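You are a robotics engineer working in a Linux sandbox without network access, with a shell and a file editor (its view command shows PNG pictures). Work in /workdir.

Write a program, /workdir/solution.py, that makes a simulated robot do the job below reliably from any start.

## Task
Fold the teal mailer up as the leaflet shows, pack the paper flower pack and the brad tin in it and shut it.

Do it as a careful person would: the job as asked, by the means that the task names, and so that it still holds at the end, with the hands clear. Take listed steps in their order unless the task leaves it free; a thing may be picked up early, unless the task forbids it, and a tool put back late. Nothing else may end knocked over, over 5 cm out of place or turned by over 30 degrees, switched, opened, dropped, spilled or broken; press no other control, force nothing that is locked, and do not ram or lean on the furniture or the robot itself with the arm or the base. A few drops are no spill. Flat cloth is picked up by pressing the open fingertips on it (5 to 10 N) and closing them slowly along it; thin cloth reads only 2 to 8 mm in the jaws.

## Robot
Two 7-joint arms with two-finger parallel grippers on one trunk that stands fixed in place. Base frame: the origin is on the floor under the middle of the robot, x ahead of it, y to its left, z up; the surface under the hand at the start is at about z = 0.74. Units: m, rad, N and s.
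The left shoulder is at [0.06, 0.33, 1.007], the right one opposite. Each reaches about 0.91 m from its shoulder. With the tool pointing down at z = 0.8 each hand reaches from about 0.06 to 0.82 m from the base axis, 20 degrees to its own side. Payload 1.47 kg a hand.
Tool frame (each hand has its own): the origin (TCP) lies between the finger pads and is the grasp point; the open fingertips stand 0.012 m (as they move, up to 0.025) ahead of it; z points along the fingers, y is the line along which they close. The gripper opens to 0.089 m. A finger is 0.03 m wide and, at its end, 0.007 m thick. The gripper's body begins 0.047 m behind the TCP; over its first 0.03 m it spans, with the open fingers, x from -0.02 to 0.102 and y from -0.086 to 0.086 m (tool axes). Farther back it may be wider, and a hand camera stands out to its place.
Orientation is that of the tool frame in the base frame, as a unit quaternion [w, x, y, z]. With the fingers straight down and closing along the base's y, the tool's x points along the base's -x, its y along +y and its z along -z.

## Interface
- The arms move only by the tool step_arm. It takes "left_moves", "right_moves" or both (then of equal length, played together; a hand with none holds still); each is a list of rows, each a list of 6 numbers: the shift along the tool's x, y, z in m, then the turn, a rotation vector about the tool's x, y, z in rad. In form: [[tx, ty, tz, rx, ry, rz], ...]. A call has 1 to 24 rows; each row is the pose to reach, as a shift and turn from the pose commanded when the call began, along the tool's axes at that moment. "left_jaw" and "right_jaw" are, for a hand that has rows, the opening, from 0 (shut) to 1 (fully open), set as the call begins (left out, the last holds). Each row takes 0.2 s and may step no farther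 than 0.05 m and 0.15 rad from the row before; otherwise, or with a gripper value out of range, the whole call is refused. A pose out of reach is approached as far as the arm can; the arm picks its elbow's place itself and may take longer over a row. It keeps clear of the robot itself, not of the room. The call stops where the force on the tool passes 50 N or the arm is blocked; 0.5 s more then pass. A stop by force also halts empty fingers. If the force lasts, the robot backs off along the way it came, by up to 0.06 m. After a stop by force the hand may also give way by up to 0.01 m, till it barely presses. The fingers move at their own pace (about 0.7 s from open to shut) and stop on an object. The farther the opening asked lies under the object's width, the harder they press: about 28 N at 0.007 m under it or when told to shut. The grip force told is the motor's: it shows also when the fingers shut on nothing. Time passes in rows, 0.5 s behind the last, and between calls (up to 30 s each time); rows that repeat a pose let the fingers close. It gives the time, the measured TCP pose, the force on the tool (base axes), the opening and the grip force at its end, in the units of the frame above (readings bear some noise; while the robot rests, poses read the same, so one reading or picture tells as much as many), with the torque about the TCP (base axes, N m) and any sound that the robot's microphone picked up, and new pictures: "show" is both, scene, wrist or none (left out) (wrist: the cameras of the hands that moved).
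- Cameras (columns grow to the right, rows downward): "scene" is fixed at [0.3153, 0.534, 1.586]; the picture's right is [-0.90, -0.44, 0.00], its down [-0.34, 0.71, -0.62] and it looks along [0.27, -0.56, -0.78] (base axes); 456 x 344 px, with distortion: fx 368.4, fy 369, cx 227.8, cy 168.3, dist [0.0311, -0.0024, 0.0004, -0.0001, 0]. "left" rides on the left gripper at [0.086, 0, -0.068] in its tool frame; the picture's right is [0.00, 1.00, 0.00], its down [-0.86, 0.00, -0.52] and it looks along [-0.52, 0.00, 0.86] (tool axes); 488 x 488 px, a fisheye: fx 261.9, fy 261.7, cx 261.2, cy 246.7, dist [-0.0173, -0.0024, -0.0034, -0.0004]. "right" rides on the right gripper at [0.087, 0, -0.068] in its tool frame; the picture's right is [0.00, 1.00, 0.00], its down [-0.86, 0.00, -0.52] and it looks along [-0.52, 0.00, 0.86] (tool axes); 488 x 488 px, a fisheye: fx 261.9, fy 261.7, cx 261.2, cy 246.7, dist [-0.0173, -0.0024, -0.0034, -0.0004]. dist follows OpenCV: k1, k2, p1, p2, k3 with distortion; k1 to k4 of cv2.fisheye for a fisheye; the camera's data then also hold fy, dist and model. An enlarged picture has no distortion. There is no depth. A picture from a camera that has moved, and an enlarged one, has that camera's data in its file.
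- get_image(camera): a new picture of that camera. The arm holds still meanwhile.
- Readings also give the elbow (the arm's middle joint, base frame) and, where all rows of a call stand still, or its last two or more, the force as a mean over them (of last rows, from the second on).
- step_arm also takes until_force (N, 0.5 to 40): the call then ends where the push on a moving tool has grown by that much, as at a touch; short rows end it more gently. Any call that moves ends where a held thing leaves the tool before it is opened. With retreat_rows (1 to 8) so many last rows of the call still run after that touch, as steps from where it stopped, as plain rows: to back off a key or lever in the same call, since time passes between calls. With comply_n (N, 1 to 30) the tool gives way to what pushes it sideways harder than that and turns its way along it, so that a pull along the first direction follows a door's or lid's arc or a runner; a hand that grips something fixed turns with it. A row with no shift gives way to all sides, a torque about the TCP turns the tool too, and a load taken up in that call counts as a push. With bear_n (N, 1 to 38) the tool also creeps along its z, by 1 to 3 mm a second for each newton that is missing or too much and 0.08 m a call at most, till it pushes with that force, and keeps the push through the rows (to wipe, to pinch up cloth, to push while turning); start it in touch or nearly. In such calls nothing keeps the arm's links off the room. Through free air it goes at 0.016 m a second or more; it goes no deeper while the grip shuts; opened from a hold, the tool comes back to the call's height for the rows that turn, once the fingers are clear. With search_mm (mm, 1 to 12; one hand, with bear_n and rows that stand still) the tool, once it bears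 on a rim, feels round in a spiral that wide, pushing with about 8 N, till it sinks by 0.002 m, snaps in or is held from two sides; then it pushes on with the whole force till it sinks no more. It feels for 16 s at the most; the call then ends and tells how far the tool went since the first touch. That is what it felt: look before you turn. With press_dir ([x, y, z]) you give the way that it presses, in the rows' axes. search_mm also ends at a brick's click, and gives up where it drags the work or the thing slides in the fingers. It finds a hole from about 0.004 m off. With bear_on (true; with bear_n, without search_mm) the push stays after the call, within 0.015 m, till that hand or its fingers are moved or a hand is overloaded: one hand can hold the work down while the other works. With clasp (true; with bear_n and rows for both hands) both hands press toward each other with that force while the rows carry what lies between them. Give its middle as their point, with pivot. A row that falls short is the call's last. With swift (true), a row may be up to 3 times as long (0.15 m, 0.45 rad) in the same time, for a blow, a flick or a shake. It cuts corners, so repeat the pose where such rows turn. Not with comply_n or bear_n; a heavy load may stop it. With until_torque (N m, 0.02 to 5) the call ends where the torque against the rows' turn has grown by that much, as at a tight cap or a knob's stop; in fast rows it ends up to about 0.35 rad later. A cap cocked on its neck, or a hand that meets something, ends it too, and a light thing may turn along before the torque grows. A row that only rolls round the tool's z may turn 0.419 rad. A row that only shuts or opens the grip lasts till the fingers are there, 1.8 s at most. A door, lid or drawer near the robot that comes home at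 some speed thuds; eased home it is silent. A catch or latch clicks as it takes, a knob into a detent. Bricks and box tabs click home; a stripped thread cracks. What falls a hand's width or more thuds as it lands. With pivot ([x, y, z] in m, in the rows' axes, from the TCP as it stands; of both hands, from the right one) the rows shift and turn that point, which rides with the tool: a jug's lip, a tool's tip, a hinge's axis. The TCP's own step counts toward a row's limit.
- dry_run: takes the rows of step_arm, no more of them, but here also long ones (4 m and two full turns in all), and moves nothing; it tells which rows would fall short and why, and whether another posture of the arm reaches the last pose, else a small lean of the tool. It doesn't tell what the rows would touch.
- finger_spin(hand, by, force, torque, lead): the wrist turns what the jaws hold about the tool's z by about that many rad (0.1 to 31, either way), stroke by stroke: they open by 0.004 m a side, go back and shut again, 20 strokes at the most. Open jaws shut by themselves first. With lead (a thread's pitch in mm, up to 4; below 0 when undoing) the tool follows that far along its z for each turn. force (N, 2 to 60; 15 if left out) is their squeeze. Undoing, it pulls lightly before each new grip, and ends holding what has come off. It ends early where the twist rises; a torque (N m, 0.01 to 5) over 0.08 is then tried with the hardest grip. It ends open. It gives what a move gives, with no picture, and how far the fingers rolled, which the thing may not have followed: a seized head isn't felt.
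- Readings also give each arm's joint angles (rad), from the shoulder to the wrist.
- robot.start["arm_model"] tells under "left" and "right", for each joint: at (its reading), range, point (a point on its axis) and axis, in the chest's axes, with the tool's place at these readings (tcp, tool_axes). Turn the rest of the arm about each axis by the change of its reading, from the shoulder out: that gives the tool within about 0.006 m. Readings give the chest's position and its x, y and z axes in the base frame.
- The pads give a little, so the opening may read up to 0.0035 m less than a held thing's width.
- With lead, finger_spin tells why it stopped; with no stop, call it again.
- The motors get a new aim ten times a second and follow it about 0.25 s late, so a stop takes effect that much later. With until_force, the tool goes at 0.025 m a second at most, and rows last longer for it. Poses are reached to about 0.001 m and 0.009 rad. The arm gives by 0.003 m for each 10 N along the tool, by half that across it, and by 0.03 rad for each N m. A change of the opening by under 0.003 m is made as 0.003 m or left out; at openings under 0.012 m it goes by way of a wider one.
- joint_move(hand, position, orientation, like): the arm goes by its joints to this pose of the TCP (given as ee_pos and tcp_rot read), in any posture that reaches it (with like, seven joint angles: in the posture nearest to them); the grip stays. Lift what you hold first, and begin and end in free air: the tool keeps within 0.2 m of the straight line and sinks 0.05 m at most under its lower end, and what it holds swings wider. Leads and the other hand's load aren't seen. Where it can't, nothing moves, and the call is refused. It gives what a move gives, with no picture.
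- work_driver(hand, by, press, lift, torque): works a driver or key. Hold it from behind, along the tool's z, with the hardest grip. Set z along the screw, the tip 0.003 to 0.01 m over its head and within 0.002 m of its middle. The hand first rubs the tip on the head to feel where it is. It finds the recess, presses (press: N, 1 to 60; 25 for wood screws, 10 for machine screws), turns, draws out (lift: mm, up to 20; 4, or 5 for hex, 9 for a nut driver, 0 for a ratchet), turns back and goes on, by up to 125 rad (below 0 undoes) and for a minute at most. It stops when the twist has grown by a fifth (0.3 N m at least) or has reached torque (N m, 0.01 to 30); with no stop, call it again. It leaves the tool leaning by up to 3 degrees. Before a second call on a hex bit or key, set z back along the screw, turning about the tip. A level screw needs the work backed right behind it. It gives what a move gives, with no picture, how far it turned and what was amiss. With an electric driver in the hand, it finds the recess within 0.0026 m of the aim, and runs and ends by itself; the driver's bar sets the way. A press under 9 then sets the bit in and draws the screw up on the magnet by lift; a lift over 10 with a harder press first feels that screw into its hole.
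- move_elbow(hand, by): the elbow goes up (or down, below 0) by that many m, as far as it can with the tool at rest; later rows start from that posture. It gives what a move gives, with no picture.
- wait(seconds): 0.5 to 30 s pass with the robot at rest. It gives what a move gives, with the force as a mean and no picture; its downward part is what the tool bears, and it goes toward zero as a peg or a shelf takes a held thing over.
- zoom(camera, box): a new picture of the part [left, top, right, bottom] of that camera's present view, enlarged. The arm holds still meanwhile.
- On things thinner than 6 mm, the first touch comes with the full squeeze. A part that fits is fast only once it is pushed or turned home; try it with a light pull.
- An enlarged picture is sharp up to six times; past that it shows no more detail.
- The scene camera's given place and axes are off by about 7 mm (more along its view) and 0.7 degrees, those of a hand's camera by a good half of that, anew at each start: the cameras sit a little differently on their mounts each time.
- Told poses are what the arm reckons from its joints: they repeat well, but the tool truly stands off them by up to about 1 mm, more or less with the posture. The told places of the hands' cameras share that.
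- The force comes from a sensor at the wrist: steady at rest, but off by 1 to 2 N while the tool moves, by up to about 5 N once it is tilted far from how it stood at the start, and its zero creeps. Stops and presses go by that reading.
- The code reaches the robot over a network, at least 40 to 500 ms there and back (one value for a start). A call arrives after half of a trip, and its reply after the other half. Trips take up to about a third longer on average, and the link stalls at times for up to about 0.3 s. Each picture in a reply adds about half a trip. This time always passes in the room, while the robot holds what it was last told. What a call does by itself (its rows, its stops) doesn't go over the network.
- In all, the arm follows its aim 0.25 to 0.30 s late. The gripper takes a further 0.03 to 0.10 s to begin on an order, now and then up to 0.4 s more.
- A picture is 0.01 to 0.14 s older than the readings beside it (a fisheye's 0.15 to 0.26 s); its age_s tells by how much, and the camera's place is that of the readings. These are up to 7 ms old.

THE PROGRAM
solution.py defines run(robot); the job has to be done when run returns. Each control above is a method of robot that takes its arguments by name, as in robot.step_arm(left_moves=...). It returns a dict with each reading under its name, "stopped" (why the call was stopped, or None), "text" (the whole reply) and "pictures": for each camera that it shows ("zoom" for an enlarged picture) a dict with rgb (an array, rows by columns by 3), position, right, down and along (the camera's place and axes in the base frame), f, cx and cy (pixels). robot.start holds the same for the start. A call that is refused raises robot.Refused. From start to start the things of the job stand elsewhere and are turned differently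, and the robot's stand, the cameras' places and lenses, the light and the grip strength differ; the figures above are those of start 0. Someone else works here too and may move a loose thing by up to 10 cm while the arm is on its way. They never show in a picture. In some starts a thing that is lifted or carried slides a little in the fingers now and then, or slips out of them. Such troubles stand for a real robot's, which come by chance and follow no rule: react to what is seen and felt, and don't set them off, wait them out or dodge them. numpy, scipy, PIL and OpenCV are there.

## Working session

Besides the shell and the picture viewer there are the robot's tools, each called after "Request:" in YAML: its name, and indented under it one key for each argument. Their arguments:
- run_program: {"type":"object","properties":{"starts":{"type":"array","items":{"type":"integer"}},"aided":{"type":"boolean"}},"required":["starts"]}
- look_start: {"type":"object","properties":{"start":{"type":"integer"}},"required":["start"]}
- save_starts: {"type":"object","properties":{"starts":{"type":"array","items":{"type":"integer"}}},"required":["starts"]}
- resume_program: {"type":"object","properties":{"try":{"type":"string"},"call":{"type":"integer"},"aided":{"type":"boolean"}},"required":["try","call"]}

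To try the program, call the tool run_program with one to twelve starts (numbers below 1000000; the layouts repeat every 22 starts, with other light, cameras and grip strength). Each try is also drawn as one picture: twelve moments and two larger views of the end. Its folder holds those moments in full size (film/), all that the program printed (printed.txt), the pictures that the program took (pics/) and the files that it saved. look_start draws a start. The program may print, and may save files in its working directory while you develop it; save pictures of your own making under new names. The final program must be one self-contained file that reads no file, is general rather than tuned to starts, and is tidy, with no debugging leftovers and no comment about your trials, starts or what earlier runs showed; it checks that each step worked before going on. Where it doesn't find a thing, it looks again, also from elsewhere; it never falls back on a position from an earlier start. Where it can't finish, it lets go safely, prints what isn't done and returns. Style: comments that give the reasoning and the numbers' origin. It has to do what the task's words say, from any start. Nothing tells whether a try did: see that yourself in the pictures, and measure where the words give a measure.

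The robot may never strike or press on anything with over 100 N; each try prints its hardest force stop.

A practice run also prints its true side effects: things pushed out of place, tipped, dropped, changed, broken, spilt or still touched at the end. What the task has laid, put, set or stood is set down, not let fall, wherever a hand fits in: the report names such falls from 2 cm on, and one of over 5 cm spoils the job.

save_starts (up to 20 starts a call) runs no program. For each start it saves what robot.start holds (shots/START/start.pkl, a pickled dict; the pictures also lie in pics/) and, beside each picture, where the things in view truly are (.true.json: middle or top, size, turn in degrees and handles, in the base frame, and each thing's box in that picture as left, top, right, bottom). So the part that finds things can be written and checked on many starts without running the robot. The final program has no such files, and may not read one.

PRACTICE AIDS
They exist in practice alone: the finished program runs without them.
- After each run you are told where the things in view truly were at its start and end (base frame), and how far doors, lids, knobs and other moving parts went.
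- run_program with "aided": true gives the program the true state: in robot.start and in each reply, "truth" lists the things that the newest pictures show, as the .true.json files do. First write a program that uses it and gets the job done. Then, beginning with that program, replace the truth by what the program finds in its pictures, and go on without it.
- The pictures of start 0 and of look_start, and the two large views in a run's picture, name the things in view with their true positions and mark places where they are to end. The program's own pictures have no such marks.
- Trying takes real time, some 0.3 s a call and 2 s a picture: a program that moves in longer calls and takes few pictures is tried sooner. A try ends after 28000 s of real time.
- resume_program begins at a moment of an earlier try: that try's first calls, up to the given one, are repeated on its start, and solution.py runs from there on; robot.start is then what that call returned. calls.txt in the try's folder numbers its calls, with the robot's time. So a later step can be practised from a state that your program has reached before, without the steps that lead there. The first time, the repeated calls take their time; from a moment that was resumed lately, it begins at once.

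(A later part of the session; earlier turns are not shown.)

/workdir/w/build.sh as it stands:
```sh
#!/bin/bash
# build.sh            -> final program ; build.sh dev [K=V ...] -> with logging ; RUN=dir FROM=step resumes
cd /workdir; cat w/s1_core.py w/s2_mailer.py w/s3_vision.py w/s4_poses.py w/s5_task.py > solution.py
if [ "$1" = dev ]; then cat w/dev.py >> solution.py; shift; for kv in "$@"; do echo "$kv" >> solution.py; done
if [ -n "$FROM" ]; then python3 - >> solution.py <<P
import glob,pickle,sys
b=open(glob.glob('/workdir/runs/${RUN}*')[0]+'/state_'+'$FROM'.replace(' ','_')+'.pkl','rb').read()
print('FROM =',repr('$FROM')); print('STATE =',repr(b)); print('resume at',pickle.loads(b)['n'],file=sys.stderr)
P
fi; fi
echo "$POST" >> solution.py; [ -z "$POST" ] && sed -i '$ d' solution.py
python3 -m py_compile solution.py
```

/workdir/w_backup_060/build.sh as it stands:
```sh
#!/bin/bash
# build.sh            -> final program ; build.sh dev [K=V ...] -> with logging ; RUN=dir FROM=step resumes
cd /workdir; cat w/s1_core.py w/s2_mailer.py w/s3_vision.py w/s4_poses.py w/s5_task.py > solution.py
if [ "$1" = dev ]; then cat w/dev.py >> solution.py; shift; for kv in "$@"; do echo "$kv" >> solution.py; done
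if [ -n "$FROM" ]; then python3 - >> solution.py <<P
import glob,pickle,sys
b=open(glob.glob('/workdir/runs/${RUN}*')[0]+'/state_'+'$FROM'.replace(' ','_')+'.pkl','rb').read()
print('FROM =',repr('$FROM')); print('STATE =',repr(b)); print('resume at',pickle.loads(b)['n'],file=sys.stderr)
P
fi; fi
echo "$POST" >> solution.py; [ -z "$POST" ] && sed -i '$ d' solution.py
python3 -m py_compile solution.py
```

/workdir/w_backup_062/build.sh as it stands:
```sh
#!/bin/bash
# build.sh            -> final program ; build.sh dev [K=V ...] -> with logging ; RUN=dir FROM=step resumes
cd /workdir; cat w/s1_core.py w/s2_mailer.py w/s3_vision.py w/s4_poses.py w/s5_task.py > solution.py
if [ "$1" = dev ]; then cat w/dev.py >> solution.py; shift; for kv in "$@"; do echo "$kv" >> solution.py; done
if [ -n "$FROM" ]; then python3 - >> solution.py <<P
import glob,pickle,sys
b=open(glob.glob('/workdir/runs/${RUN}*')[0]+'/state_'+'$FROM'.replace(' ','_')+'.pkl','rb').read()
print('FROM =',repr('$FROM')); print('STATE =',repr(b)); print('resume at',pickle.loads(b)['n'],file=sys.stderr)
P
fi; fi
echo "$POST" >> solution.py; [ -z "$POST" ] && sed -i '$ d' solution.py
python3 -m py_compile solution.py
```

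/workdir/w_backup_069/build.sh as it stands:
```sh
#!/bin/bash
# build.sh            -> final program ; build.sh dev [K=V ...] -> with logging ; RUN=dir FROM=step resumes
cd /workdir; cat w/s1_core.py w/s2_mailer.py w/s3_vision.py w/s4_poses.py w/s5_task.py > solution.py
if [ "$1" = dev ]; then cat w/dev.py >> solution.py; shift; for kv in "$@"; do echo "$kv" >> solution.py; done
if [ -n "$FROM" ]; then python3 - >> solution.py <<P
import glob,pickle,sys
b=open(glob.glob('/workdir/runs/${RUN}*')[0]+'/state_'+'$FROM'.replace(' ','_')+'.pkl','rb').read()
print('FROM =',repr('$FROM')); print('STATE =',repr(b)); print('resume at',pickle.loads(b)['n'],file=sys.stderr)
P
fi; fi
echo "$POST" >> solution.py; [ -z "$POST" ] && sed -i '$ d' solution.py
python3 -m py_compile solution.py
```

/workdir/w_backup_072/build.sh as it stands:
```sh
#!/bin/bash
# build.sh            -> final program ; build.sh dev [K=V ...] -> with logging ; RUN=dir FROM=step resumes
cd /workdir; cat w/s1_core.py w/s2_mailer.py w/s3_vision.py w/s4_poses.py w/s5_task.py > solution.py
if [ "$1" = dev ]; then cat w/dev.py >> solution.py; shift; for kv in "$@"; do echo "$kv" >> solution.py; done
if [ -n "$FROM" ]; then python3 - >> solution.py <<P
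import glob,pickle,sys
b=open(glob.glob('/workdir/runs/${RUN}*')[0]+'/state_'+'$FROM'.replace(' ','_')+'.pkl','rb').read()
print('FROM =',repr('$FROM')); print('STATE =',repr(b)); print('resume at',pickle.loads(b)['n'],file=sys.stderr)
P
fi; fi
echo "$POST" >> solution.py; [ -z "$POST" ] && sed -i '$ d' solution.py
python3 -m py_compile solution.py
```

```bash
cd /workdir; cat w/s4_poses.py; sed -n 1,330p w/s5_task.py
```

```text
# ---------------------------------------------------------------------------------------------
# Tool poses, in the mailer's frame unless said otherwise
#
# Shut fingers are stiff and make a tip of 30 x 13.  Open ones yield at about 3 N on their backs,
# so anything firmer than that is done with shut fingers or between the pads.
# ---------------------------------------------------------------------------------------------

TIP = 25                    # shut fingertips ahead of the TCP
FINGER_WIDTH, FINGER_THICKNESS = 30, 6.5


def tip_offset(gap):
    """The fingers swing on 55 mm links, so their tips draw back as they open."""
    return vec(0, 0, np.sqrt(55 ** 2 - (gap / 2 - 8.5) ** 2) - 54.4)


def facing(back, camera):
    """Tool axes with the hand toward `back` of the tips and its camera on the side `camera`."""
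    z = -unit(vec(*back))
    x = unit(camera - z * (z @ camera))
    return np.c_[x, np.cross(z, x), z]


def tilted(hand, outward, camera, toward_robot=0):
    """Tool axes that lean to the hand's own side, that lean swung round toward the robot."""
    return facing((-sin(outward) * sin(toward_robot), SIDE[hand] * sin(outward) * cos(toward_robot),
                   cos(outward)), camera)


def tool(point, axes, offset=(0, 0, 0)):
    """The pose that puts the tip, or the place `offset` from it in tool axes, on a point."""
    return rigid(axes, point - axes @ (TIP * Z + offset))


def backed(pose, distance):
    return pose @ shift(z=-distance)


def survey_pose(hand, x, y):
    """Base frame: as the hand starts, but tilted so that its camera sees the table's edge too."""
    return rigid(facing((sin(15), 0, cos(15)), -X), (x, SIDE[hand] * y, 1050))


def viewpoint(hand, x=510, y=200, z=930):
    """Base frame: sees the mailer from the side, where every wall's lean shows."""
    return tool(vec(x, SIDE[hand] * y, z), tilted(hand, 62, Z))


def corner_pose(hand, end, clearance, z):
    """Shut tip in the corner between a side strip and the back (end 1) or front (-1) ear."""
    return tool(vec(end * (STRIP_U + FINGER_WIDTH / 2 + clearance),
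                    SIDE[hand] * (EAR_V + FINGER_THICKNESS + clearance), z), facing(Z, X))


PINCH_HEIGHT = 35           # of the fingertips on the front wall, from its hinge


def on_front_wall(fold, pitch, height):
    """A point on the wall's middle line; `pitch` raises the floor about the back hinge."""
    hinge = vec(FLOOR_U - 2 * FLOOR_U * cos(pitch), 0, CARD / 2 + 2 * FLOOR_U * sin(pitch))
    return hinge + height * vec(-cos(pitch + fold), 0, sin(pitch + fold))


def wall_grip(hand, fold, slant, v, camera, pitch=0):
    """Pinch on the front wall.  The hand stands in the wall's plane, `slant` to the side."""
    along = on_front_wall(fold, pitch, 1) - on_front_wall(fold, pitch, 0)
    outward = SIDE[hand] * Y
    return tool(on_front_wall(fold, pitch, PINCH_HEIGHT) + v * outward,
                facing(cos(slant) * along + sin(slant) * outward,
                       camera * (sin(slant) * along - cos(slant) * outward)))


# In line with the wall, to get a finger under it; from the side, to swing the floor over the
# lid; from above, to hold the mailer with room for the other hand.
FORK = {"slant": 0, "v": 55, "camera": 1}
SWING = {"slant": 65, "v": 65, "camera": 1}
VISE = {"slant": 20, "v": 45, "camera": -1}


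def scoop(hand, fold, gap):
    """Open jaws at a slope of 45, the lower pad under the front wall's edge.  The pads grip too
    well for the edge to slide on them, so one point of the pad follows the edge's arc."""
    slope = wall_grip(hand, 45, **FORK)[:3, :3]
    edge = vec(-FLOOR_U - WALL * cos(fold), SIDE[hand] * FORK["v"], CARD / 2 + WALL * sin(fold))
    lower = -np.sign(slope[2, 1])
    return tool(edge, slope, tip_offset(gap) + (0, lower * (gap - CARD) / 2, PINCH_HEIGHT - WALL))


def ear_pose(hand, u, v, z=30, toward_robot=0):
    """The shut tip's upper corner, low enough to pass under the leaning back wall."""
    return tool(vec(u, SIDE[hand] * v, z), tilted(hand, 55, Z, toward_robot), (13, 0, -3))


def ear_push(hand, end, fold):
    """The tip behind the back (end 1) or front (-1) ear, 38 from its hinge.  The back wall
    gives way outward by up to 19 late in the fold; the tip follows it, clear of the wing."""
    hinge_u, swing = FLOOR_U, 0
    if end > 0:
        hinge_u += 1.5 + 19 * np.clip((fold - 100) / 80, 0, 1)
        swing = 25 * np.clip((fold - 70) / 70, 0, 1)
    return ear_pose(hand, end * (hinge_u - 38 * sin(fold) + 6 * cos(fold)),
                    WALL_V + 38 * cos(fold) + 6 * sin(fold), toward_robot=swing)


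def wedge_pose(hand, v, lean, radius=56.5, rock=0):
    """The shut tip's rear corner on the back ear's chamfer, the back wall leaning out by `lean`.
    The chamfer lies 61 from the wall's hinge, 56 degrees above the floor, and nearly square to
    that radius: so the tip, sent deeper by 7 N worth, rolls the wall upright by friction."""
    tilt = 10.5 - lean + rock
    point = vec(FLOOR_U - radius * cos(55.8 + lean), SIDE[hand] * v,
                CARD / 2 + radius * sin(55.8 + lean))
    return tool(point, facing((-sin(tilt), SIDE[hand] * sin(8), cos(tilt)), -X), (-16, 0, 0.6))


def side_grip(hand, z=14):
    """Pinch on both ears of a side at once, or on its finished wall; it leans off the lid."""
    return tool(vec(0, SIDE[hand] * WALL_V, z), facing((-sin(11), 0, cos(11)), -X))


ROLL_GAP = 36               # the jaws' opening while they roll a side strip over the ears


def roll_pose(hand, v, z, tilt, gap, pad):
    """Tip of the inner (pad 1) or outer (-1) pad, or of both (0), at a place in the side's cross
    section.  At u = -16 the hand clears the wing."""
    v, z = vec(v, z) + pad * gap / 2 * vec(cos(tilt), -sin(tilt))
    return tool(vec(-16, SIDE[hand] * v, z), tilted(hand, tilt, -X), tip_offset(gap))


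def strip_push(hand, outer, inner, reach, tilt, lift=0):
    """The inner finger's back under the inner wall, `reach` from its hinge.  `outer` is the outer
    wall's slope, `inner` the fold from there on and `lift` the slope of the floor."""
    def toward(angle):
        return vec(cos(angle), sin(angle))

    point = (vec(-FLOOR_V, CARD / 2) + 2 * FLOOR_V * toward(lift) + WALL * toward(outer)
             + TOP * toward(outer + inner / 2) + reach * toward(outer + inner)
             + 5 * toward(outer + inner - 90) + 3.5 * toward(-tilt))
    return roll_pose(hand, *point, tilt, ROLL_GAP, 1)


def thing_grip(x, y, heading, z, gap):
    """Grip across a flat thing that stands at height z, the tips 4 off the ground.  At heading 0
    the hand leans toward the robot and has its camera on that side, both clear of the lid."""
    along = vec(cos(heading), sin(heading), 0)
    return tool(vec(x, y, z + 7), facing(cos(10) * Z - sin(10) * along, -along), tip_offset(gap))


class Lid:
    """Poses on the lid; its `lean` counts from upright (0) to shut (90)."""

    BRACE_GAP = 67

    def __init__(self, shape):
        wall = shape["back wall"]
        self.hinge = vec(FLOOR_U + WALL * cos(wall), 0, CARD / 2 + WALL * sin(wall))
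        self.lean = wall + shape["lid"] - 90

    @staticmethod
    def axes(lean):
        """Along the lid, and out of its inner face."""
        return vec(-sin(lean), 0, cos(lean)), vec(-cos(lean), 0, -sin(lean))

    def wing_grip(self, hand, fold, lean):
        """Near the wing's root, so that the fingers stay above the side wall as the wing enters."""
        along, inward = self.axes(lean)
        outward = SIDE[hand] * Y
        wing = cos(fold) * outward + sin(fold) * inward
        return tool(self.hinge + 70 * along + LID_V * outward + 22 * wing,
                    facing(cos(25) * along + sin(25) * wing, sin(25) * along - cos(25) * wing))

    def flap_grip(self, hand, fold):
        along, inward = self.axes(self.lean)
        outward = SIDE[hand] * Y
        flap = cos(fold) * along + sin(fold) * inward
        return tool(self.hinge + LID * along + 50 * outward + 28 * flap,
                    facing(cos(65) * flap + sin(65) * outward, cos(65) * outward - sin(65) * flap))

    def brace(self, hand, lean):
        """Open jaws from the side, astride the back hinge: one fingertip stands behind the back
        wall and the other on the lid.  Both are loaded edgewise, where they are stiff."""
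        along, inward = self.axes(lean)
        behind = self.hinge + (CARD / 2 + 1, 0, -10)
        upon = self.hinge + 61 * along - CARD / 2 * inward
        normal = unit(np.cross(Y, upon - behind))
        return tool((behind + upon) / 2,
                    facing(cos(55) * normal + sin(55) * SIDE[hand] * Y, normal),
                    tip_offset(self.BRACE_GAP) - FINGER_WIDTH / 2 * X)

    def press(self, hand, lean):
        """The upright shut tip near the lid's front edge, its side on the robot's side first."""
        along, inward = self.axes(lean)
        axes = facing(Z, SIDE[hand] * Y)
        edge = -np.sign(axes[0, 1]) * 5 * np.clip((90 - lean) / 15, 0, 1)
        return tool(self.hinge + 85 * along - CARD / 2 * inward, axes, (0, edge, 0))

    def flap_push(self, hand, lean, fold, reach, clearance=0):
        """The shut tip on the flap's outer face, leaning away from the hand on the lid."""
        along, inward = self.axes(lean)
        flap = cos(fold) * along + sin(fold) * inward
        outside = sin(fold) * along - cos(fold) * inward
        point = self.hinge + LID * along + reach * flap + (CARD / 2 + 5 + clearance) * outside
        return tool(point, facing((-sin(40), 0, cos(40)), -SIDE[hand] * Y), (0, 0, -4))


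# ---------------------------------------------------------------------------------------------
# The job
# ---------------------------------------------------------------------------------------------

TRIES = 4
TABLE_Z = 740               # as the task gives it
HAND_SWEEP = 155            # about an upright tool, hand and camera reach 140
BESIDE = 300                # from the mailer's middle: a hand can turn there, clear of the wing
DROP = 18                   # farther from the middle, the finger links would meet a side wall
# A side strip passes between the wing and the back ear's corner only while the back wall stands
# at 84 to 90.5.
SQUARE = 87.3
WALLS = ("front wall", "back wall")
LID_PARTS = ("lid", "flap", "left wing", "right wing")


def ears(hand):
    return f"{hand} front ear", f"{hand} back ear"


def strip(hand):
    return f"{hand} outer wall", f"{hand} wall top", f"{hand} inner wall"


class Job:
    def __init__(self, robot):
        self.arms = Arms(robot)
        self.mounts = {hand: np.zeros(6) for hand in HANDS}
        self.shape = None
        self.edge = None
        self.wedge_trim = -1.5  # in x, for a wall midway in its range; corrected after a miss
        self.finished = []
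        # Side by side, each clear of the wings (|v| 74) and of the fingers that set the next down.
        self.things = [Thing("paper flower pack", 75, 46, pink, 0, 44),
                       Thing("brad tin", 49, 49, gold, 0.86, -DROP)]

    def steps(self):
        """In order: what is to be done, how, the joints that it moves and what shows it done."""
        def within(least, most, *joints):
            return lambda: all(least < self.shape[joint] < most for joint in joints)

        # Till a side is locked, the lid's weight can tip the mailer over onto its back.
        loose = ("pitch",) + WALLS
        yield "front wall up", self.raise_front_wall, WALLS[:1], within(45, 110, "front wall")
        yield "back wall up", self.raise_back_wall, loose, within(50, 110, "back wall")
        for hand in HANDS:
            yield (f"{hand} ears in", lambda: self.fold_ears(hand), loose + ears(hand),
                   within(84, 125, *ears(hand)))
        for hand in HANDS[::-1]:
            yield (f"{hand} side wall locked", lambda: self.fold_side(hand), loose + strip(hand),
                   within(78, 102, *WALLS, strip(hand)[0]))
        for thing in self.things:
            yield f"{thing.name} packed", lambda: self.pack(thing), (), lambda: self.packed(thing)
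        yield "flap creased", self.crease_flap, LID_PARTS, within(35, 110, "flap")
        # Outside the front wall, the flap would spring back to about 60.
        yield ("flap tucked in", self.tuck_flap, LID_PARTS,
               lambda: self.shape["lid"] > 58 and self.shape["flap"] > 90)
        yield "lid shut", self.shut_lid, LID_PARTS, within(82, 105, "lid", "flap")

    def run(self):
        self.survey()
        for name, action, joints, done in self.steps():
            for _ in range(TRIES):
                before = {joint: self.shape[joint] for joint in joints}
                try:
                    action()
                except Miss as miss:
                    print(f"{name}: {miss}")
                    self.let_go()
                self.look(before)
                if done():
                    self.finished.append(name)
                    break
            else:
                raise Failure(f"{TRIES} tries at '{name}' didn't work")

    def give_up(self, reason):
        self.let_go()
        try:
            self.arms.park(HANDS)
        except (Miss, Failure) as trouble:
            print(f"parking: {trouble}")
        left = [name for name, *_ in self.steps() if name not in self.finished]
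        print(f"Stopped, because {reason}.  Not done: {', '.join(left)}.")

    # -- Moves in the mailer's frame --------------------------------------------------------

    def move(self, paths, **options):
        frame = frame_of(self.shape)
        self.arms.move({hand: [frame @ pose for pose in path] for hand, path in paths.items()},
                       **options)

    def travel(self, goals, posture, jaws):
        frame = frame_of(self.shape)
        self.arms.travel({hand: frame @ pose for hand, pose in goals.items()}, posture, jaws)

    def pinch(self, hand, pose, posture, jaws=30, standoff=60, thickness=CARD, swung=shift()):
        """Slide open fingers over card, ready to stop if they meet its edge, and shut them."""
        self.travel({hand: swung @ backed(pose, standoff)}, posture, jaws)
        self.move({hand: [pose]}, until_force=8)
        self.arms.set_jaws({hand: 0})
        self.check_gap(hand, thickness)

    def check_gap(self, hand, width, tolerance=1.7):
        if abs(self.arms.gap(hand) - width) > tolerance:
            raise Miss(f"the {hand} jaws hold {self.arms.gap(hand):.1f} mm instead of {width}")
        self.arms.holding.add(hand)

    def unpinch(self, hand, standoff=70):
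        self.arms.set_jaws({hand: max(24, self.arms.gap(hand) + 14)}, dwell=1)
        self.arms.move({hand: [backed(self.arms.aim[hand], standoff)]}, step=20)

    def pin(self, hand, point, axes, posture, force):
        """Hold flat card down with the shut tip, till the hand is next moved."""
        self.travel({hand: tool(point + 40 * Z, axes)}, posture, 0)
        self.move({hand: [tool(point + 12 * Z, axes)]}, step=8)
        self.arms.touch(hand, frame_of(self.shape) @ tool(point - 6 * Z, axes))
        # The arm gives by 0.3 for each N.  Most of that is taken up first, or bear_n overshoots.
        self.arms.move({hand: [shift(z=-0.2 * force) @ self.arms.aim[hand]]}, step=2)
        self.arms.move({hand: [self.arms.aim[hand]]}, dwell=4, bear_n=force, bear_on=True,
                       press_dir=(-self.arms.aim[hand][2, :3]).tolist())
        self.arms.resync(hand)

    def unpin(self, hand, way_out):
        self.lift_off(hand, 32)
        self.move({hand: way_out})

    def lift_off(self, hand, height=40):
        self.arms.move({hand: [shift(z=height) @ self.arms.aim[hand]]}, step=15)
        self.arms.resync(hand)

    def let_go(self):
        """Set down what is carried, open each hand and draw it back along its fingers.  A hand
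        that holds the mailer goes last, so that the other one can't drag it."""
        for hand in sorted(HANDS, key=lambda hand: hand in self.arms.holding):
            if self.arms.tcp(hand)[2, 3] < CROSSING + 60:
                try:
                    if hand in self.arms.holding and self.arms.gap(hand) > 42:
                        self.arms.touch(hand, shift(z=-100) @ self.arms.aim[hand])
                    self.unpinch(hand)
                except Miss as miss:
                    print(f"letting go: {miss}")

    # -- Looking ------------------------------------------------------------------------------

    def views(self, hands=HANDS):
        return [View(hand, self.arms.robot.get_image(camera=hand)["pictures"][hand],
                     self.mounts[hand]) for hand in hands]

    def views_from(self, goals, posture):
        """A picture bears its camera's place, so it also serves if the hand has stopped short."""
        try:
            self.arms.travel(goals, posture, WIDE_OPEN)
        except Miss as miss:
            print(f"on the way to look: {miss}")
        return self.views(goals)

    def survey(self):
        """Find the blank and the table's edge.  The blank's known outline, seen from two
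        directions, also shows how each camera sits on its mount."""
        for x, y in ((530, 180), (600, 200), (480, 140)):
            top = self.views_from({hand: survey_pose(hand, x, y) for hand in HANDS}, "down")
            self.shape = find_blank(top, TABLE_Z)
            if self.shape is None:
                continue
            sides = self.views_from({hand: viewpoint(hand) for hand in HANDS}, "side")
            self.mounts = {hand: np.zeros(6) for hand in HANDS}
            self.shape, match = fine_fit(top + sides, self.shape, (), self.mounts)
            self.edge = find_table_edge(top, self.shape)
            if match > 0.6 and self.edge is not None:
                for thing in self.things:
                    thing.place = thing.find(top, TABLE_Z, self.edge)
                return
        raise Failure("the flat mailer is nowhere to be seen")

    def look(self, before=()):
        """With both hands free: the mailer's place and the joints that have been worked on.  These
        stand as expected, or have sprung back halfway, or stand as `before`.  Where that doesn't
        explain the pictures, all joints are fitted, and then the hands look from elsewhere."""
        guesses = [{**self.shape, **{name: (1 - k) * self.shape[name] + k * before[name]
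                                     for name in before}} for k in (0, 0.5, 1)]
        places = [(510, 200, 930), (540, 260, 1010), (480, 160, 1060)]
        if abs(self.shape["y"]) > 100 and self.shape["back wall"] > 30:
            del places[0]       # the upright lid is too near it
        fits = []
        for place in places:
            views = self.views_from({hand: viewpoint(hand, *place) for hand in HANDS}, "side")
            for joints in (tuple(before), JOINTS):
                shape, match = best_fit(views, guesses, joints)
                if match > 0.8:         # a true fit explains 0.85 of the outline or more
                    self.shape = shape
                    return
                fits.append((match, shape))
        match, self.shape = max(fits, key=lambda fit: fit[0])
        if match < 0.6:
            raise Failure("the mailer can't be made out any more")

    def glance(self, joints):
        """The shape as seen from where the hands are, one of them holding the mailer."""
        return best_fit(self.views(), [self.shape], joints)[0]

    # -- Where the work is done -------------------------------------------------------------

    def station(self, name):
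        """Square to the robot on its middle line: with the front wall over the table's edge, near
        enough to reach across the lid, or far enough out for the hands to pass the trunk."""
        x = {"edge": self.edge + FLOOR_U + 16,
             "swing": 450,
             "fold": max(495, self.edge + 75)}[name]
        return {"x": x, "y": 0.0, "yaw": 0.0}

    def way_to(self, place):
        """Shapes along the straight way from where the mailer is."""
        return [{**self.shape, **{name: (1 - k) * self.shape[name] + k * place[name]
                                  for name in PLACE}} for k in np.linspace(0, 1, 9)]

    def is_at(self, place, limits=(6, 20, 4)):
        return all(abs(self.shape[name] - place[name]) < most for name, most in zip(PLACE, limits))

    # -- The things ---------------------------------------------------------------------------

    def hand_for(self, thing):
        return "left" if thing.place[1] > self.shape["y"] else "right"

    def crowds(self, thing, shape):
        """Whether a hand that takes the thing could strike what stands up of the mailer."""
        points = outline_points(shape)
        points = points[points[:, 2] > TABLE_Z + 30, :2]
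        return (np.linalg.norm(points - thing.place[:2], axis=1) < HAND_SWEEP).any()

    def spot_for(self, thing, shapes):
        """The nearest place where a thing is in reach and clear of the blank in all these shapes,
        of the wings, and of the hands, which roll the sides up to 50 beyond the mailer's middle."""
        hand = self.hand_for(thing)
        side = SIDE[hand]
        spots = np.array([thing.place[:2]] + [(x, side * y) for x in range(600, 700, 10)
                                               for y in range(BESIDE + 10, 500, 10)])
        margin = thing.length / 2 + 20
        clear = spots[:, 0] > self.station("fold")["x"] + 50 + margin
        clear &= side * spots[:, 1] > BESIDE
        clear &= np.linalg.norm(spots - SHOULDER[hand], axis=1) < 640
        for shape in shapes:
            clear &= distance_to_blank(shape, spots) > margin
        if not clear.any():
            raise Failure(f"there is no room to set the {thing.name} aside")
        return min(spots[clear], key=lambda spot: np.linalg.norm(spot - thing.place[:2]))

    def search(self, thing):
        """Look down on the table from one place after another."""
        for x, y in ((600, 330), (600, -330), (520, 450), (520, -450), (460, 170), (460, -170)):
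            hand = "left" if y > 0 else "right"
            views = self.views_from({hand: rigid(facing(Z, X), (x, y, 1040))}, "far")
            thing.place = thing.find(views, TABLE_Z, self.edge)
            self.arms.park([hand])
            if thing.place is not None:
                return
        raise Failure(f"the {thing.name} is nowhere to be seen")

    def sight(self, hand, thing, place, height):
        """Find a thing from over it.  Where a lamp's glare bleaches it, or the hand hides it, the
        hand turns to look from other sides."""
        views = []
        for heading in (place[2], *(SIDE[hand] * vec(40, 200, 120))):
            self.arms.move({hand: [thing_grip(*place[:2], heading, TABLE_Z + height, thing.width)]},
                           dwell=1)
            views += self.views([hand])
            found = thing.find(views[-1:], TABLE_Z, self.edge, 0.8)
            if found is not None:
                return found
        return thing.find(views, TABLE_Z, self.edge)

    def pick(self, thing):
        """Hover over a thing till a picture finds it where the hand is, then take it."""
        hand = self.hand_for(thing)
        # Of the two ways round, the one that keeps the wrist's last joint off its limit.
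        heading = SIDE[hand] * 60
        if thing.oblong:
            heading = SIDE[hand] * 120 + wrap(thing.place[2] - SIDE[hand] * 120, 180)
        place = vec(*thing.place[:2], heading)
        self.arms.travel({hand: thing_grip(*place, TABLE_Z + 110, thing.width)}, "down", WIDE_OPEN)
        for height in (110, 45, 45, 45):
            thing.place = self.sight(hand, thing, place, height)
            if thing.place is None or self.crowds(thing, self.shape):
                raise Miss(f"the {thing.name} isn't where it was")
            change = thing.place - place
            change[2] = wrap(change[2], 180) * thing.oblong
            place += change
            if height < 110 and np.abs(change).max() < 3:
                break
        self.arms.move({hand: [thing_grip(*place, TABLE_Z + 45, thing.width)]}, dwell=1)
        self.arms.move({hand: [thing_grip(*place, TABLE_Z, thing.width)]}, until_force=5,
                       jaws={hand: thing.width + 26})
        self.arms.set_jaws({hand: thing.width - 8})
        self.check_gap(hand, thing.width, 3.5)
        thing.place = place
        return hand

    def carry_thing(self, hand, thing, place, lift):
        """Up to `lift` over the table, and across to a place."""
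        self.arms.move({hand: [thing_grip(*between, TABLE_Z + lift, thing.width)
                               for between in np.linspace(thing.place, place, 6)]}, step=20)
        self.check_gap(hand, thing.width, 3.5)
        thing.place = place

    def set_down(self, hand, thing, z):
        """By touch, since the thing may have slid down in the fingers."""
        try:
            self.arms.move({hand: [thing_grip(*thing.place, z + 4, thing.width)]}, until_force=3)
            self.arms.touch(hand, thing_grip(*thing.place, z - 4, thing.width))
        except Miss:
            if self.arms.tcp(hand)[2, 3] > z + TIP + 20:
                raise
        self.arms.set_jaws({hand: thing.width + 5})

    def set_aside(self, thing, shapes):
        """Move a thing out of the way, if it is in it."""
        if thing.place is None:
            self.search(thing)
        if np.array_equal(self.spot_for(thing, shapes), thing.place[:2]):
            return
        hand = self.pick(thing)
        self.carry_thing(hand, thing, vec(*self.spot_for(thing, shapes), SIDE[hand] * 60), 9)
        self.set_down(hand, thing, TABLE_Z)
        self.lift_off(hand)

    def make_room(self, thing):
        """One hand draws the mailer away while the other takes a thing from its side."""
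        hand = self.hand_for(thing)
```

```bash
cd /workdir; sed -n 331,722p w/s5_task.py
```

```text
        holder = OTHER[hand]
        place = self.station("fold")
        while self.crowds(thing, {**self.shape, **place, "y": place["y"] + 15 * SIDE[hand]}):
            place["y"] -= 10 * SIDE[hand]
        self.grip_front_wall(holder, VISE, "vise")
        self.carry(holder, VISE, place)
        self.set_aside(thing, ())
        self.arms.park([hand])
        self.bring_back(holder)

    def in_tray(self, u, v, heading=0):
        return vec(*apply(frame_of(self.shape), (u, v, 0))[:2], self.shape["yaw"] + heading)

    def place_in_tray(self, thing):
        """A thing's u and v, or None if it is not known to be in the mailer."""
        if thing.place is not None:
            u, v, _ = apply(np.linalg.inv(frame_of(self.shape)), (*thing.place[:2], 0))
            if abs(u) < FLOOR_U and abs(v) < FLOOR_V:
                return u, v
        return None

    def pack(self, thing):
        if thing.place is None:
            self.search(thing)
        inside = self.place_in_tray(thing) is not None
        if not inside and self.crowds(thing, self.shape):
            self.make_room(thing)
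        hand = self.hand_for(thing)
        if inside:
            self.travel({hand: thing_grip(2, 0, 0, WALL + 20, 0)}, "down", 0)
        else:
            self.recentre()
            self.put_in(self.pick(thing), thing)
        if not self.in_slot(thing):
            self.push_to_slot(hand, thing)

    def put_in(self, hand, thing):
        """The thing stays low as long as it can, where a slip does no harm, and goes round the
        wing."""
        side = SIDE[hand]
        beside = self.in_tray(0, side * BESIDE, side * 20)
        self.carry_thing(hand, thing, beside, 9)
        self.carry_thing(hand, thing, self.in_tray(2, side * 150, side * 10), 9)
        self.carry_thing(hand, thing, self.in_tray(2, min(thing.slot, DROP)), WALL + 12)
        try:
            self.set_down(hand, thing, TABLE_Z + CARD)
        except Miss:
            # It has met a wall, from where it would fall.
            self.carry_thing(hand, thing, beside, WALL + 12)
            self.set_down(hand, thing, TABLE_Z)
            raise
        self.lift_off(hand, WALL + 15)

    def push_to_slot(self, hand, thing):
        """Shut fingers push the first thing on to the left, to make room for the second."""
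        u, v = self.place_in_tray(thing)

        def behind(centre, z):
            """At the height of the thing's top, each of the shut fingers is 13 thick."""
            return thing_grip(u, centre - thing.width / 2 - 13, 0, z, 0)

        self.move({hand: [behind(v - 7, WALL + 20)]}, jaws={hand: 0}, dwell=2)
        self.move({hand: [behind(v - 7, CARD), behind(thing.slot, CARD)]}, until_force=6)
        self.move({hand: [behind(thing.slot - 4, z) for z in (CARD, WALL + 20)]}, step=20)

    def in_slot(self, thing):
        """In the mailer and, if it is to be pushed aside there, far enough."""
        place = self.place_in_tray(thing)
        return place is not None and (thing.slot <= DROP or place[1] > thing.slot - 6)

    def packed(self, thing):
        """Look into the mailer from just over the top of its upright flap."""
        hand = "left" if thing.slot > 0 else "right"
        over = frame_of(self.shape) @ thing_grip(15, 2 * thing.slot, 0, 235, 0)
        thing.place = thing.find(self.views_from({hand: over}, "down"), TABLE_Z + CARD, self.edge)
        self.arms.park([hand])
        return self.in_slot(thing)

    # -- Front and back wall ----------------------------------------------------------------

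    def bring_to_edge(self):
        """Friction alone doesn't move the blank truly, so two shut tips, down on the table, cage
        it by opposite corners and carry it."""
        way = self.way_to(self.station("edge"))
        for thing in self.things:
            self.set_aside(thing, way + [{**self.shape, **self.station("fold")}])
        self.look()
        # The blank lags by the cage's play.
        goal = self.station("edge")
        goal["x"] += np.clip(goal["x"] - self.shape["x"], -3, 3)
        way = self.way_to(goal)

        def corners(end, clearance, heights):
            return {hand: corner_pose(hand, end * SIDE[hand], clearance, heights[hand])
                    for hand in HANDS}

        def level(z):
            return dict.fromkeys(HANDS, z)

        def strain(end):
            tips = {hand: (frame_of(self.shape) @ pose)[:2, 3]
                    for hand, pose in corners(end, 6, level(0)).items()}
            return max(np.linalg.norm(tip - SHOULDER[hand])
                       + 1000 * (tip[0] < self.edge + 5) for hand, tip in tips.items())

        def go(clearance, heights, **options):
            self.move({hand: [pose] for hand, pose in corners(end, clearance, heights).items()},
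                      **options)

        end = min((1, -1), key=strain)
        self.travel(corners(end, 6, level(40)), "far", 0)
        go(6, level(7), until_force=5)
        # The arms stand off their told places by up to 1, so each feels for the table itself.
        heights = {}
        for hand, pose in corners(end, 6, level(-6)).items():
            self.arms.touch(hand, frame_of(self.shape) @ pose)
            heights[hand] = apply(self.arms.tcp(hand), TIP * Z)[2] - TABLE_Z - 0.3
            if heights[hand] > CARD / 2:
                raise Miss(f"the {hand} hand has come down on the card")
            self.lift_off(hand, 7)
        go(6, heights, step=4)
        # Squeezed, the card would slip under a tip: the cage has play till it has come to rest.
        go(2, heights, step=3)
        self.arms.move({hand: [frame_of(shape) @ pose for shape in way]
                        for hand, pose in corners(end, 2, heights).items()}, step=5)
        self.shape = way[-1]
        go(1, heights, step=1)
        go(3, level(30), step=10)
        self.look()

    def raise_front_wall(self):
        """The right hand pins the floor.  The left one scoops up the overhanging wall, pinches it
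        and bends it as far as its flat ears allow."""
        for _ in range(TRIES):
            if not self.is_at(self.station("edge")):
                self.bring_to_edge()
        if not self.is_at(self.station("edge")):
            raise Miss("the blank isn't at the table's edge")
        pin_axes = tilted("right", 15, X)
        self.pin("right", vec(15, -45, CARD), pin_axes, "far", 22)
        below = shift(z=-8) @ scoop("left", 0, 50)
        self.travel({"left": shift(-25, 0, 70) @ below}, "fork", 50)
        self.move({"left": [shift(x=-25) @ below, below]}, until_force=6)
        self.move({"left": [scoop("left", fold, 50) for fold in sweep(0, 45, 5)]}, step=6)
        for gap in (36, 22, 10):
            self.move({"left": [scoop("left", 45, gap)]}, jaws={"left": gap}, dwell=1)
        self.move({"left": [scoop("left", 45, CARD)]}, jaws={"left": 0}, dwell=3)
        self.check_gap("left", CARD)
        self.move({"left": [wall_grip("left", fold, **FORK) for fold in sweep(45, 90, 7)]})
        # The arms give a little under the scoop's thrust; a new grip takes that strain out.
        for gap in (13, 0):
            self.arms.set_jaws({"left": gap})
        self.check_gap("left", CARD)
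        self.unpin("right", [tool(vec(15, -200, 120), pin_axes)])
        self.move({"left": [wall_grip("left", fold, **FORK)
                            for fold in np.r_[sweep(90, 125, 7), sweep(125, 90, 7)]]})
        self.release_front_wall("left", FORK, "swing")

    def grip_front_wall(self, hand, grip, posture):
        fold, pitch = self.shape["front wall"], self.shape["pitch"]
        # Drawn back in line with the leaning wall, the arm would have both its shoulder and its
        # wrist straight, where it may flip.  So it comes from above and turns in about the edge.
        swung = turn(Y, (90 - fold - pitch) * (grip is VISE), on_front_wall(fold, pitch, WALL))
        self.pinch(hand, wall_grip(hand, fold, pitch=pitch, **grip), posture, 36, 80, swung=swung)
        self.move({hand: [wall_grip(hand, fold + k * (90 - fold), pitch=(1 - k) * pitch, **grip)
                          for k in np.linspace(0, 1, 8)]}, step=15)
        self.shape.update({"front wall": 90, "pitch": 0})

    def carry(self, hand, grip, place):
        self.shape.update(place)
        self.move({hand: [wall_grip(hand, 90, **grip)]}, step=10)

    def release_front_wall(self, hand, grip, station):
        """Ease the wall back to where it rests, so that it doesn't snap from the fingers."""
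        self.carry(hand, grip, self.station(station))
        self.move({hand: [wall_grip(hand, fold, **grip) for fold in sweep(90, 70, 7)]})
        self.unpinch(hand)
        self.shape["front wall"] = 68

    def recentre(self):
        """Bring the mailer back, if it has been moved after its walls were locked."""
        if not self.is_at(self.station("fold"), (15, 25, 8)):
            hand = "left" if self.shape["y"] > 0 else "right"
            self.grip_front_wall(hand, VISE, "vise")
            self.bring_back(hand)

    def bring_back(self, hand):
        self.carry(hand, VISE, self.station("fold"))
        self.unpinch(hand)
        self.look()

    def raise_back_wall(self):
        """With the flap pinned, the floor is swung over onto the lid by its front wall, which
        unfolds meanwhile to spare the wrist.  Bent by 143, the back wall then rests at about 65.
        The swing needs the elbow far out, and the room has space for that on the left."""
        self.grip_front_wall("left", SWING, "swing")
        self.carry("left", SWING, self.station("swing"))
        pin_axes = tilted("right", 15, -Y)
        self.pin("right", vec(248, -35, CARD), pin_axes, "far", 12)

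        def swing(first, last):
            self.move({"left": [wall_grip("left", 90 - 58 * pitch / 140, pitch=pitch, **SWING)
                                for pitch in sweep(first, last, 5)]}, step=15)

        swing(0, 143)
        swing(143, 80)
        self.unpin("right", [tool(vec(*point), pin_axes)
                             for point in ((248, -200, 60), (100, -260, 150))])
        swing(80, 0)
        self.shape.update({"back wall": 65, "lid": 2})
        self.release_front_wall("left", SWING, "fold")

    # -- Ears and sides -----------------------------------------------------------------------

    def fold_ears(self, hand):
        """Each ear is swept almost onto its wall, from where it springs back to about 95."""
        holder = OTHER[hand]
        self.grip_front_wall(holder, VISE, "vise")
        self.carry(holder, VISE, self.station("fold"))
        self.travel({hand: ear_pose(hand, 95, 180, 60)}, "side", 0)
        for end, u, most in ((1, 95, 170), (-1, -75, 165)):
            self.move({hand: [ear_pose(hand, u, 170), ear_pose(hand, u, 122)]}, step=12)
            self.move({hand: [ear_push(hand, end, fold) for fold in sweep(-10, most, 9)]}, step=8)
            self.move({hand: [ear_push(hand, end, fold) for fold in sweep(most, 70, 12)]
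                       + [ear_pose(hand, end * 25, 170, 45)]}, step=15)
        self.shape.update({"back wall": 62, **dict.fromkeys(ears(hand), 95)})
        self.release_front_wall(holder, VISE, "fold")

    def square_walls(self, hand):
        """This hand rights the back wall and wedges both walls; the other one then leaves the
        front wall and pinches the far ears together, which holds the walls up."""
        holder = OTHER[hand]
        self.grip_front_wall(holder, VISE, "vise")
        self.carry(holder, VISE, self.station("fold"))
        # The back wall sinks a little as the mailer is handled, and the front wall may have slid
        # in the jaws.
        self.arms.travel({hand: viewpoint(hand)}, "side", WIDE_OPEN)
        seen = self.glance(WALLS + ears(hand))
        self.shape.update({name: seen[name] for name in ("x", "y", "back wall") + ears(hand)})
        lean = 90 - self.shape["back wall"] + 2         # the wall lags the tip by 2
        v = WALL_V + 35 * np.mean([cos(self.shape[ear]) for ear in ears(hand)])

        def wedge(*arguments, **options):
            return shift(x=self.wedge_trim) @ wedge_pose(hand, v, *arguments, **options)

        self.travel({hand: shift(x=-20) @ wedge(lean, 100)}, "down", 0)
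        self.move({hand: [wedge(lean, 67)]}, until_force=6)
        # Sent this deep, the tip seats itself between the ears though the mailer be 3 off.
        wedged = shift(z=-4.5) @ wedge(1, rock=4.5)
        self.move({hand: [wedge(angle) for angle in sweep(lean, 1, 5)] + [wedged]}, step=3)
        self.unpinch(holder, 80)
        self.pinch(holder, side_grip(holder), "down", 40, 80)
        self.move({hand: [shift(x, SIDE[hand] * y, z) @ wedged
                          for x, y, z in ((0, -3, 12), (0, -3, 36), (-20, 80, 76))]}, step=20)
        self.shape.update(dict.fromkeys(WALLS, SQUARE))
        self.arms.travel({hand: viewpoint(hand)}, "side", WIDE_OPEN)
        error = self.glance(WALLS)["back wall"] - SQUARE
        if abs(error) > 3.3:
            # Each mm that the tip works farther back raises the wall by about 1 more, till it
            # misses the front ear and both walls fall.
            self.wedge_trim -= 3 if error < -12 else np.clip(error, -3, 3)
            raise Miss(f"the back wall stands {error:.0f} degrees off")

    def fold_side(self, hand):
        holder = OTHER[hand]
        self.arms.heard = ""
        first = self.shape[strip(holder)[0]] < 78
        if first:
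            self.square_walls(hand)
        else:
            self.recentre()
            self.pinch(holder, side_grip(holder), "down", 30, 80, TOP + CARD)

        def tipped(lift):
            """The holder tips the mailer about its own side, to make room under the strip."""
            return turn(X, SIDE[hand] * lift, (0, SIDE[holder] * FLOOR_V, 0)) @ side_grip(holder)

        def under(k):
            """From 14 below the tipped strip (k = 0) to holding it at 50, the floor level (1)."""
            return shift(z=14 * (k - 1)) @ strip_push(hand, 15 + 35 * k, 0, 45, 62, 15 * (1 - k))

        shares = np.linspace(0, 1, 11)
        self.travel({hand: shift(0, SIDE[hand] * 50, 84) @ under(0)}, "roll", ROLL_GAP)
        self.move({holder: [tipped(lift) for lift in (5, 10, 15)]})
        self.move({hand: [shift(y=SIDE[hand] * 45) @ under(0), under(0)]}, step=12)
        self.move({holder: [tipped(15 * (1 - k)) for k in shares],
                   hand: [under(k) for k in shares]})
        self.shape.update(zip(strip(hand), (44, 7, 6)))     # each of its hinges yields a little
        if first and abs(self.glance(WALLS + strip(hand)[:1])["back wall"] - SQUARE) > 4.5:
            raise Miss("the ears have slid in the jaws")

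        # The outer wall comes up, then the inner wall goes over till the jaws straddle both.
        self.move({hand: [strip_push(hand, 50 + 40 * k, 0, 45, 62 - 17 * k) for k in shares]
                   + [strip_push(hand, 90, 45 * k, 45 - 9 * k, 45 - 7 * k) for k in shares]
                   + [strip_push(hand, 90, 45 + 45 * k, 36 - 9 * k, 38 - 8 * k) for k in shares]})
        self.move({hand: [roll_pose(hand, 90.2, z, tilt, ROLL_GAP, -1)
                          for z, tilt in ((44, 24), (34, 14), (24, 4), (8, 0))]}, step=3)
        self.shape.update(dict.fromkeys(strip(hand), 90))
        # Gripped this low, the tabs are squeezed across the floor to their slots.
        for gap in (26, 18, 10, 0):
            self.move({hand: [roll_pose(hand, 90, 8, 0, max(gap + 2, 9), -1)]},
                      jaws={hand: gap}, step=3, dwell=2)
        self.arms.set_jaws({hand: 24}, dwell=1)
        self.lift_off(hand, 70)
        # The wall's top stands at 64 and gives; sent to 53, the tip presses it level with 17 N,
        # which clicks the tabs home.
        self.arms.set_jaws({hand: 0}, dwell=2)
        for depth in (53.5, 52):
            self.move({hand: [roll_pose(hand, 82, z, 0, 0, 0) for z in (66, depth)]}, step=3)
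            self.move({hand: [roll_pose(hand, 85, 90, 0, 0, 0)]}, step=10)
            if self.arms.heard.count("click") >= 2:
                break
        self.unpinch(holder, 80)

    # -- Lid ----------------------------------------------------------------------------------

    def crease_flap(self):
        """The left hand holds the lid by its wing.  Bent by 100, the flap rests at about 50."""
        self.recentre()
        lid = Lid(self.shape)
        self.pinch("left", lid.wing_grip("left", self.shape["left wing"], lid.lean), "wing")
        self.pinch("right", lid.flap_grip("right", self.shape["flap"]), "flap")
        folds = np.r_[sweep(self.shape["flap"], 100, 7), sweep(100, 52, 7)]
        self.move({"right": [lid.flap_grip("right", fold) for fold in folds]})
        self.unpinch("right")
        self.unpinch("left")
        self.shape["flap"] = 50

    def lower_lid(self, lid):
        """Both hands fold the wings in and lower the lid by them as far as the fingers fit."""
        for hand in HANDS:
            self.pinch(hand, lid.wing_grip(hand, self.shape[hand + " wing"], lid.lean), "wing")
        self.move({hand: [lid.wing_grip(hand, (1 - k) * self.shape[hand + " wing"] + k * 92,
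                                        (1 - k) * lid.lean) for k in np.linspace(0, 1, 16)]
                   + [lid.wing_grip(hand, 92, lean) for lean in sweep(0, 54, 5)]
                   + [lid.wing_grip(hand, 88, 54)] for hand in HANDS})
        self.shape.update({"lid": 53, "left wing": 88, "right wing": 88})

    def leave_wing(self, hand, lid):
        beside = shift(y=3 * SIDE[hand]) @ lid.wing_grip(hand, 88, 54)
        away = shift(y=47 * SIDE[hand]) @ backed(beside, 42)
        self.move({hand: [beside]}, jaws={hand: 22}, dwell=1)
        self.move({hand: [backed(beside, 42), away, shift(z=70) @ away]}, step=12)
        self.arms.resync(hand)

    def tuck_flap(self):
        """Let go now, the lid would spring up again and the flap's 4 N would push the mailer away.
        So the right hand braces both before the left one leaves its wing for the flap."""
        wings_out = Lid(self.shape).lean < 35
        if wings_out:
            self.recentre()
        lid = Lid(self.shape)
        if wings_out:
            self.lower_lid(lid)
            self.leave_wing("right", lid)
        braced = lid.brace("right", 56)
        self.travel({"right": shift(25, 0, 40) @ braced}, "side", lid.BRACE_GAP)
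        self.move({"right": [shift(5, 0, 12) @ braced, braced]}, step=6)
        # Lean of the lid, and lean, fold and reach for the tip on the flap.  The tip keeps
        # sliding toward the hinge, for then its friction holds the lid up against the brace.
        # The flap passes over the front wall at a lean of 56 and is inside it from 60 on.
        stages = ((56, 53, 50, 51), (56, 53, 66, 48), (56, 53, 82, 46), (56, 53, 98, 44),
                  (56, 53, 113, 42), (61, 59, 112, 41), (67, 65, 109, 33), (73, 71, 104, 24))
        ready = lid.flap_push("left", *stages[0][1:], clearance=30)
        if wings_out:
            self.leave_wing("left", lid)
            self.move({"left": [ready]}, jaws={"left": 0})
        else:
            self.travel({"left": ready}, "wing", 0)
        self.move({"left": [lid.flap_push("left", *stage[1:]) for stage in stages],
                   "right": [lid.brace("right", stage[0]) for stage in stages]}, step=5)
        clear = lid.flap_push("left", *stages[-1][1:], clearance=30)
        self.move({"left": [clear, shift(0, 120, 60) @ clear]}, step=20)
        self.move({"right": [shift(12, 0, 40) @ lid.brace("right", stages[-1][0])]}, step=8)
        self.shape.update({"lid": 66, "flap": 105})

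    def shut_lid(self):
        """Pressed 3 below its place, which is about 10 N, the lid lies on the walls."""
        lid = Lid(self.shape)
        self.travel({"right": shift(z=25) @ lid.press("right", lid.lean)}, "far", 0)
        self.move({"right": [lid.press("right", lean) for lean in sweep(lid.lean, 90, 6)]
                   + [shift(z=-3) @ lid.press("right", 90)]}, step=3)
        self.lift_off("right", 60)
        self.shape.update({"lid": 180 - self.shape["back wall"], "flap": 90})


def run(robot):
    job = Job(robot)
    try:
        job.run()
    except (Failure, Miss) as trouble:
        job.give_up(trouble)
```

```bash
cd /workdir; cp -r w w_backup_078 2>/dev/null; w/build.sh; cp solution.py w/plain_079.py; wc -l solution.py; tail -8 solution.py; grep -n -E "open\(|pickle|truth|savez|imwrite" solution.py; python3 -m pyflakes solution.py 2>&1 | head
```

```text
1653 solution.py


def run(robot):
    job = Job(robot)
    try:
        job.run()
    except (Failure, Miss) as trouble:
        job.give_up(trouble)
python3.13: No module named pyflakes
```

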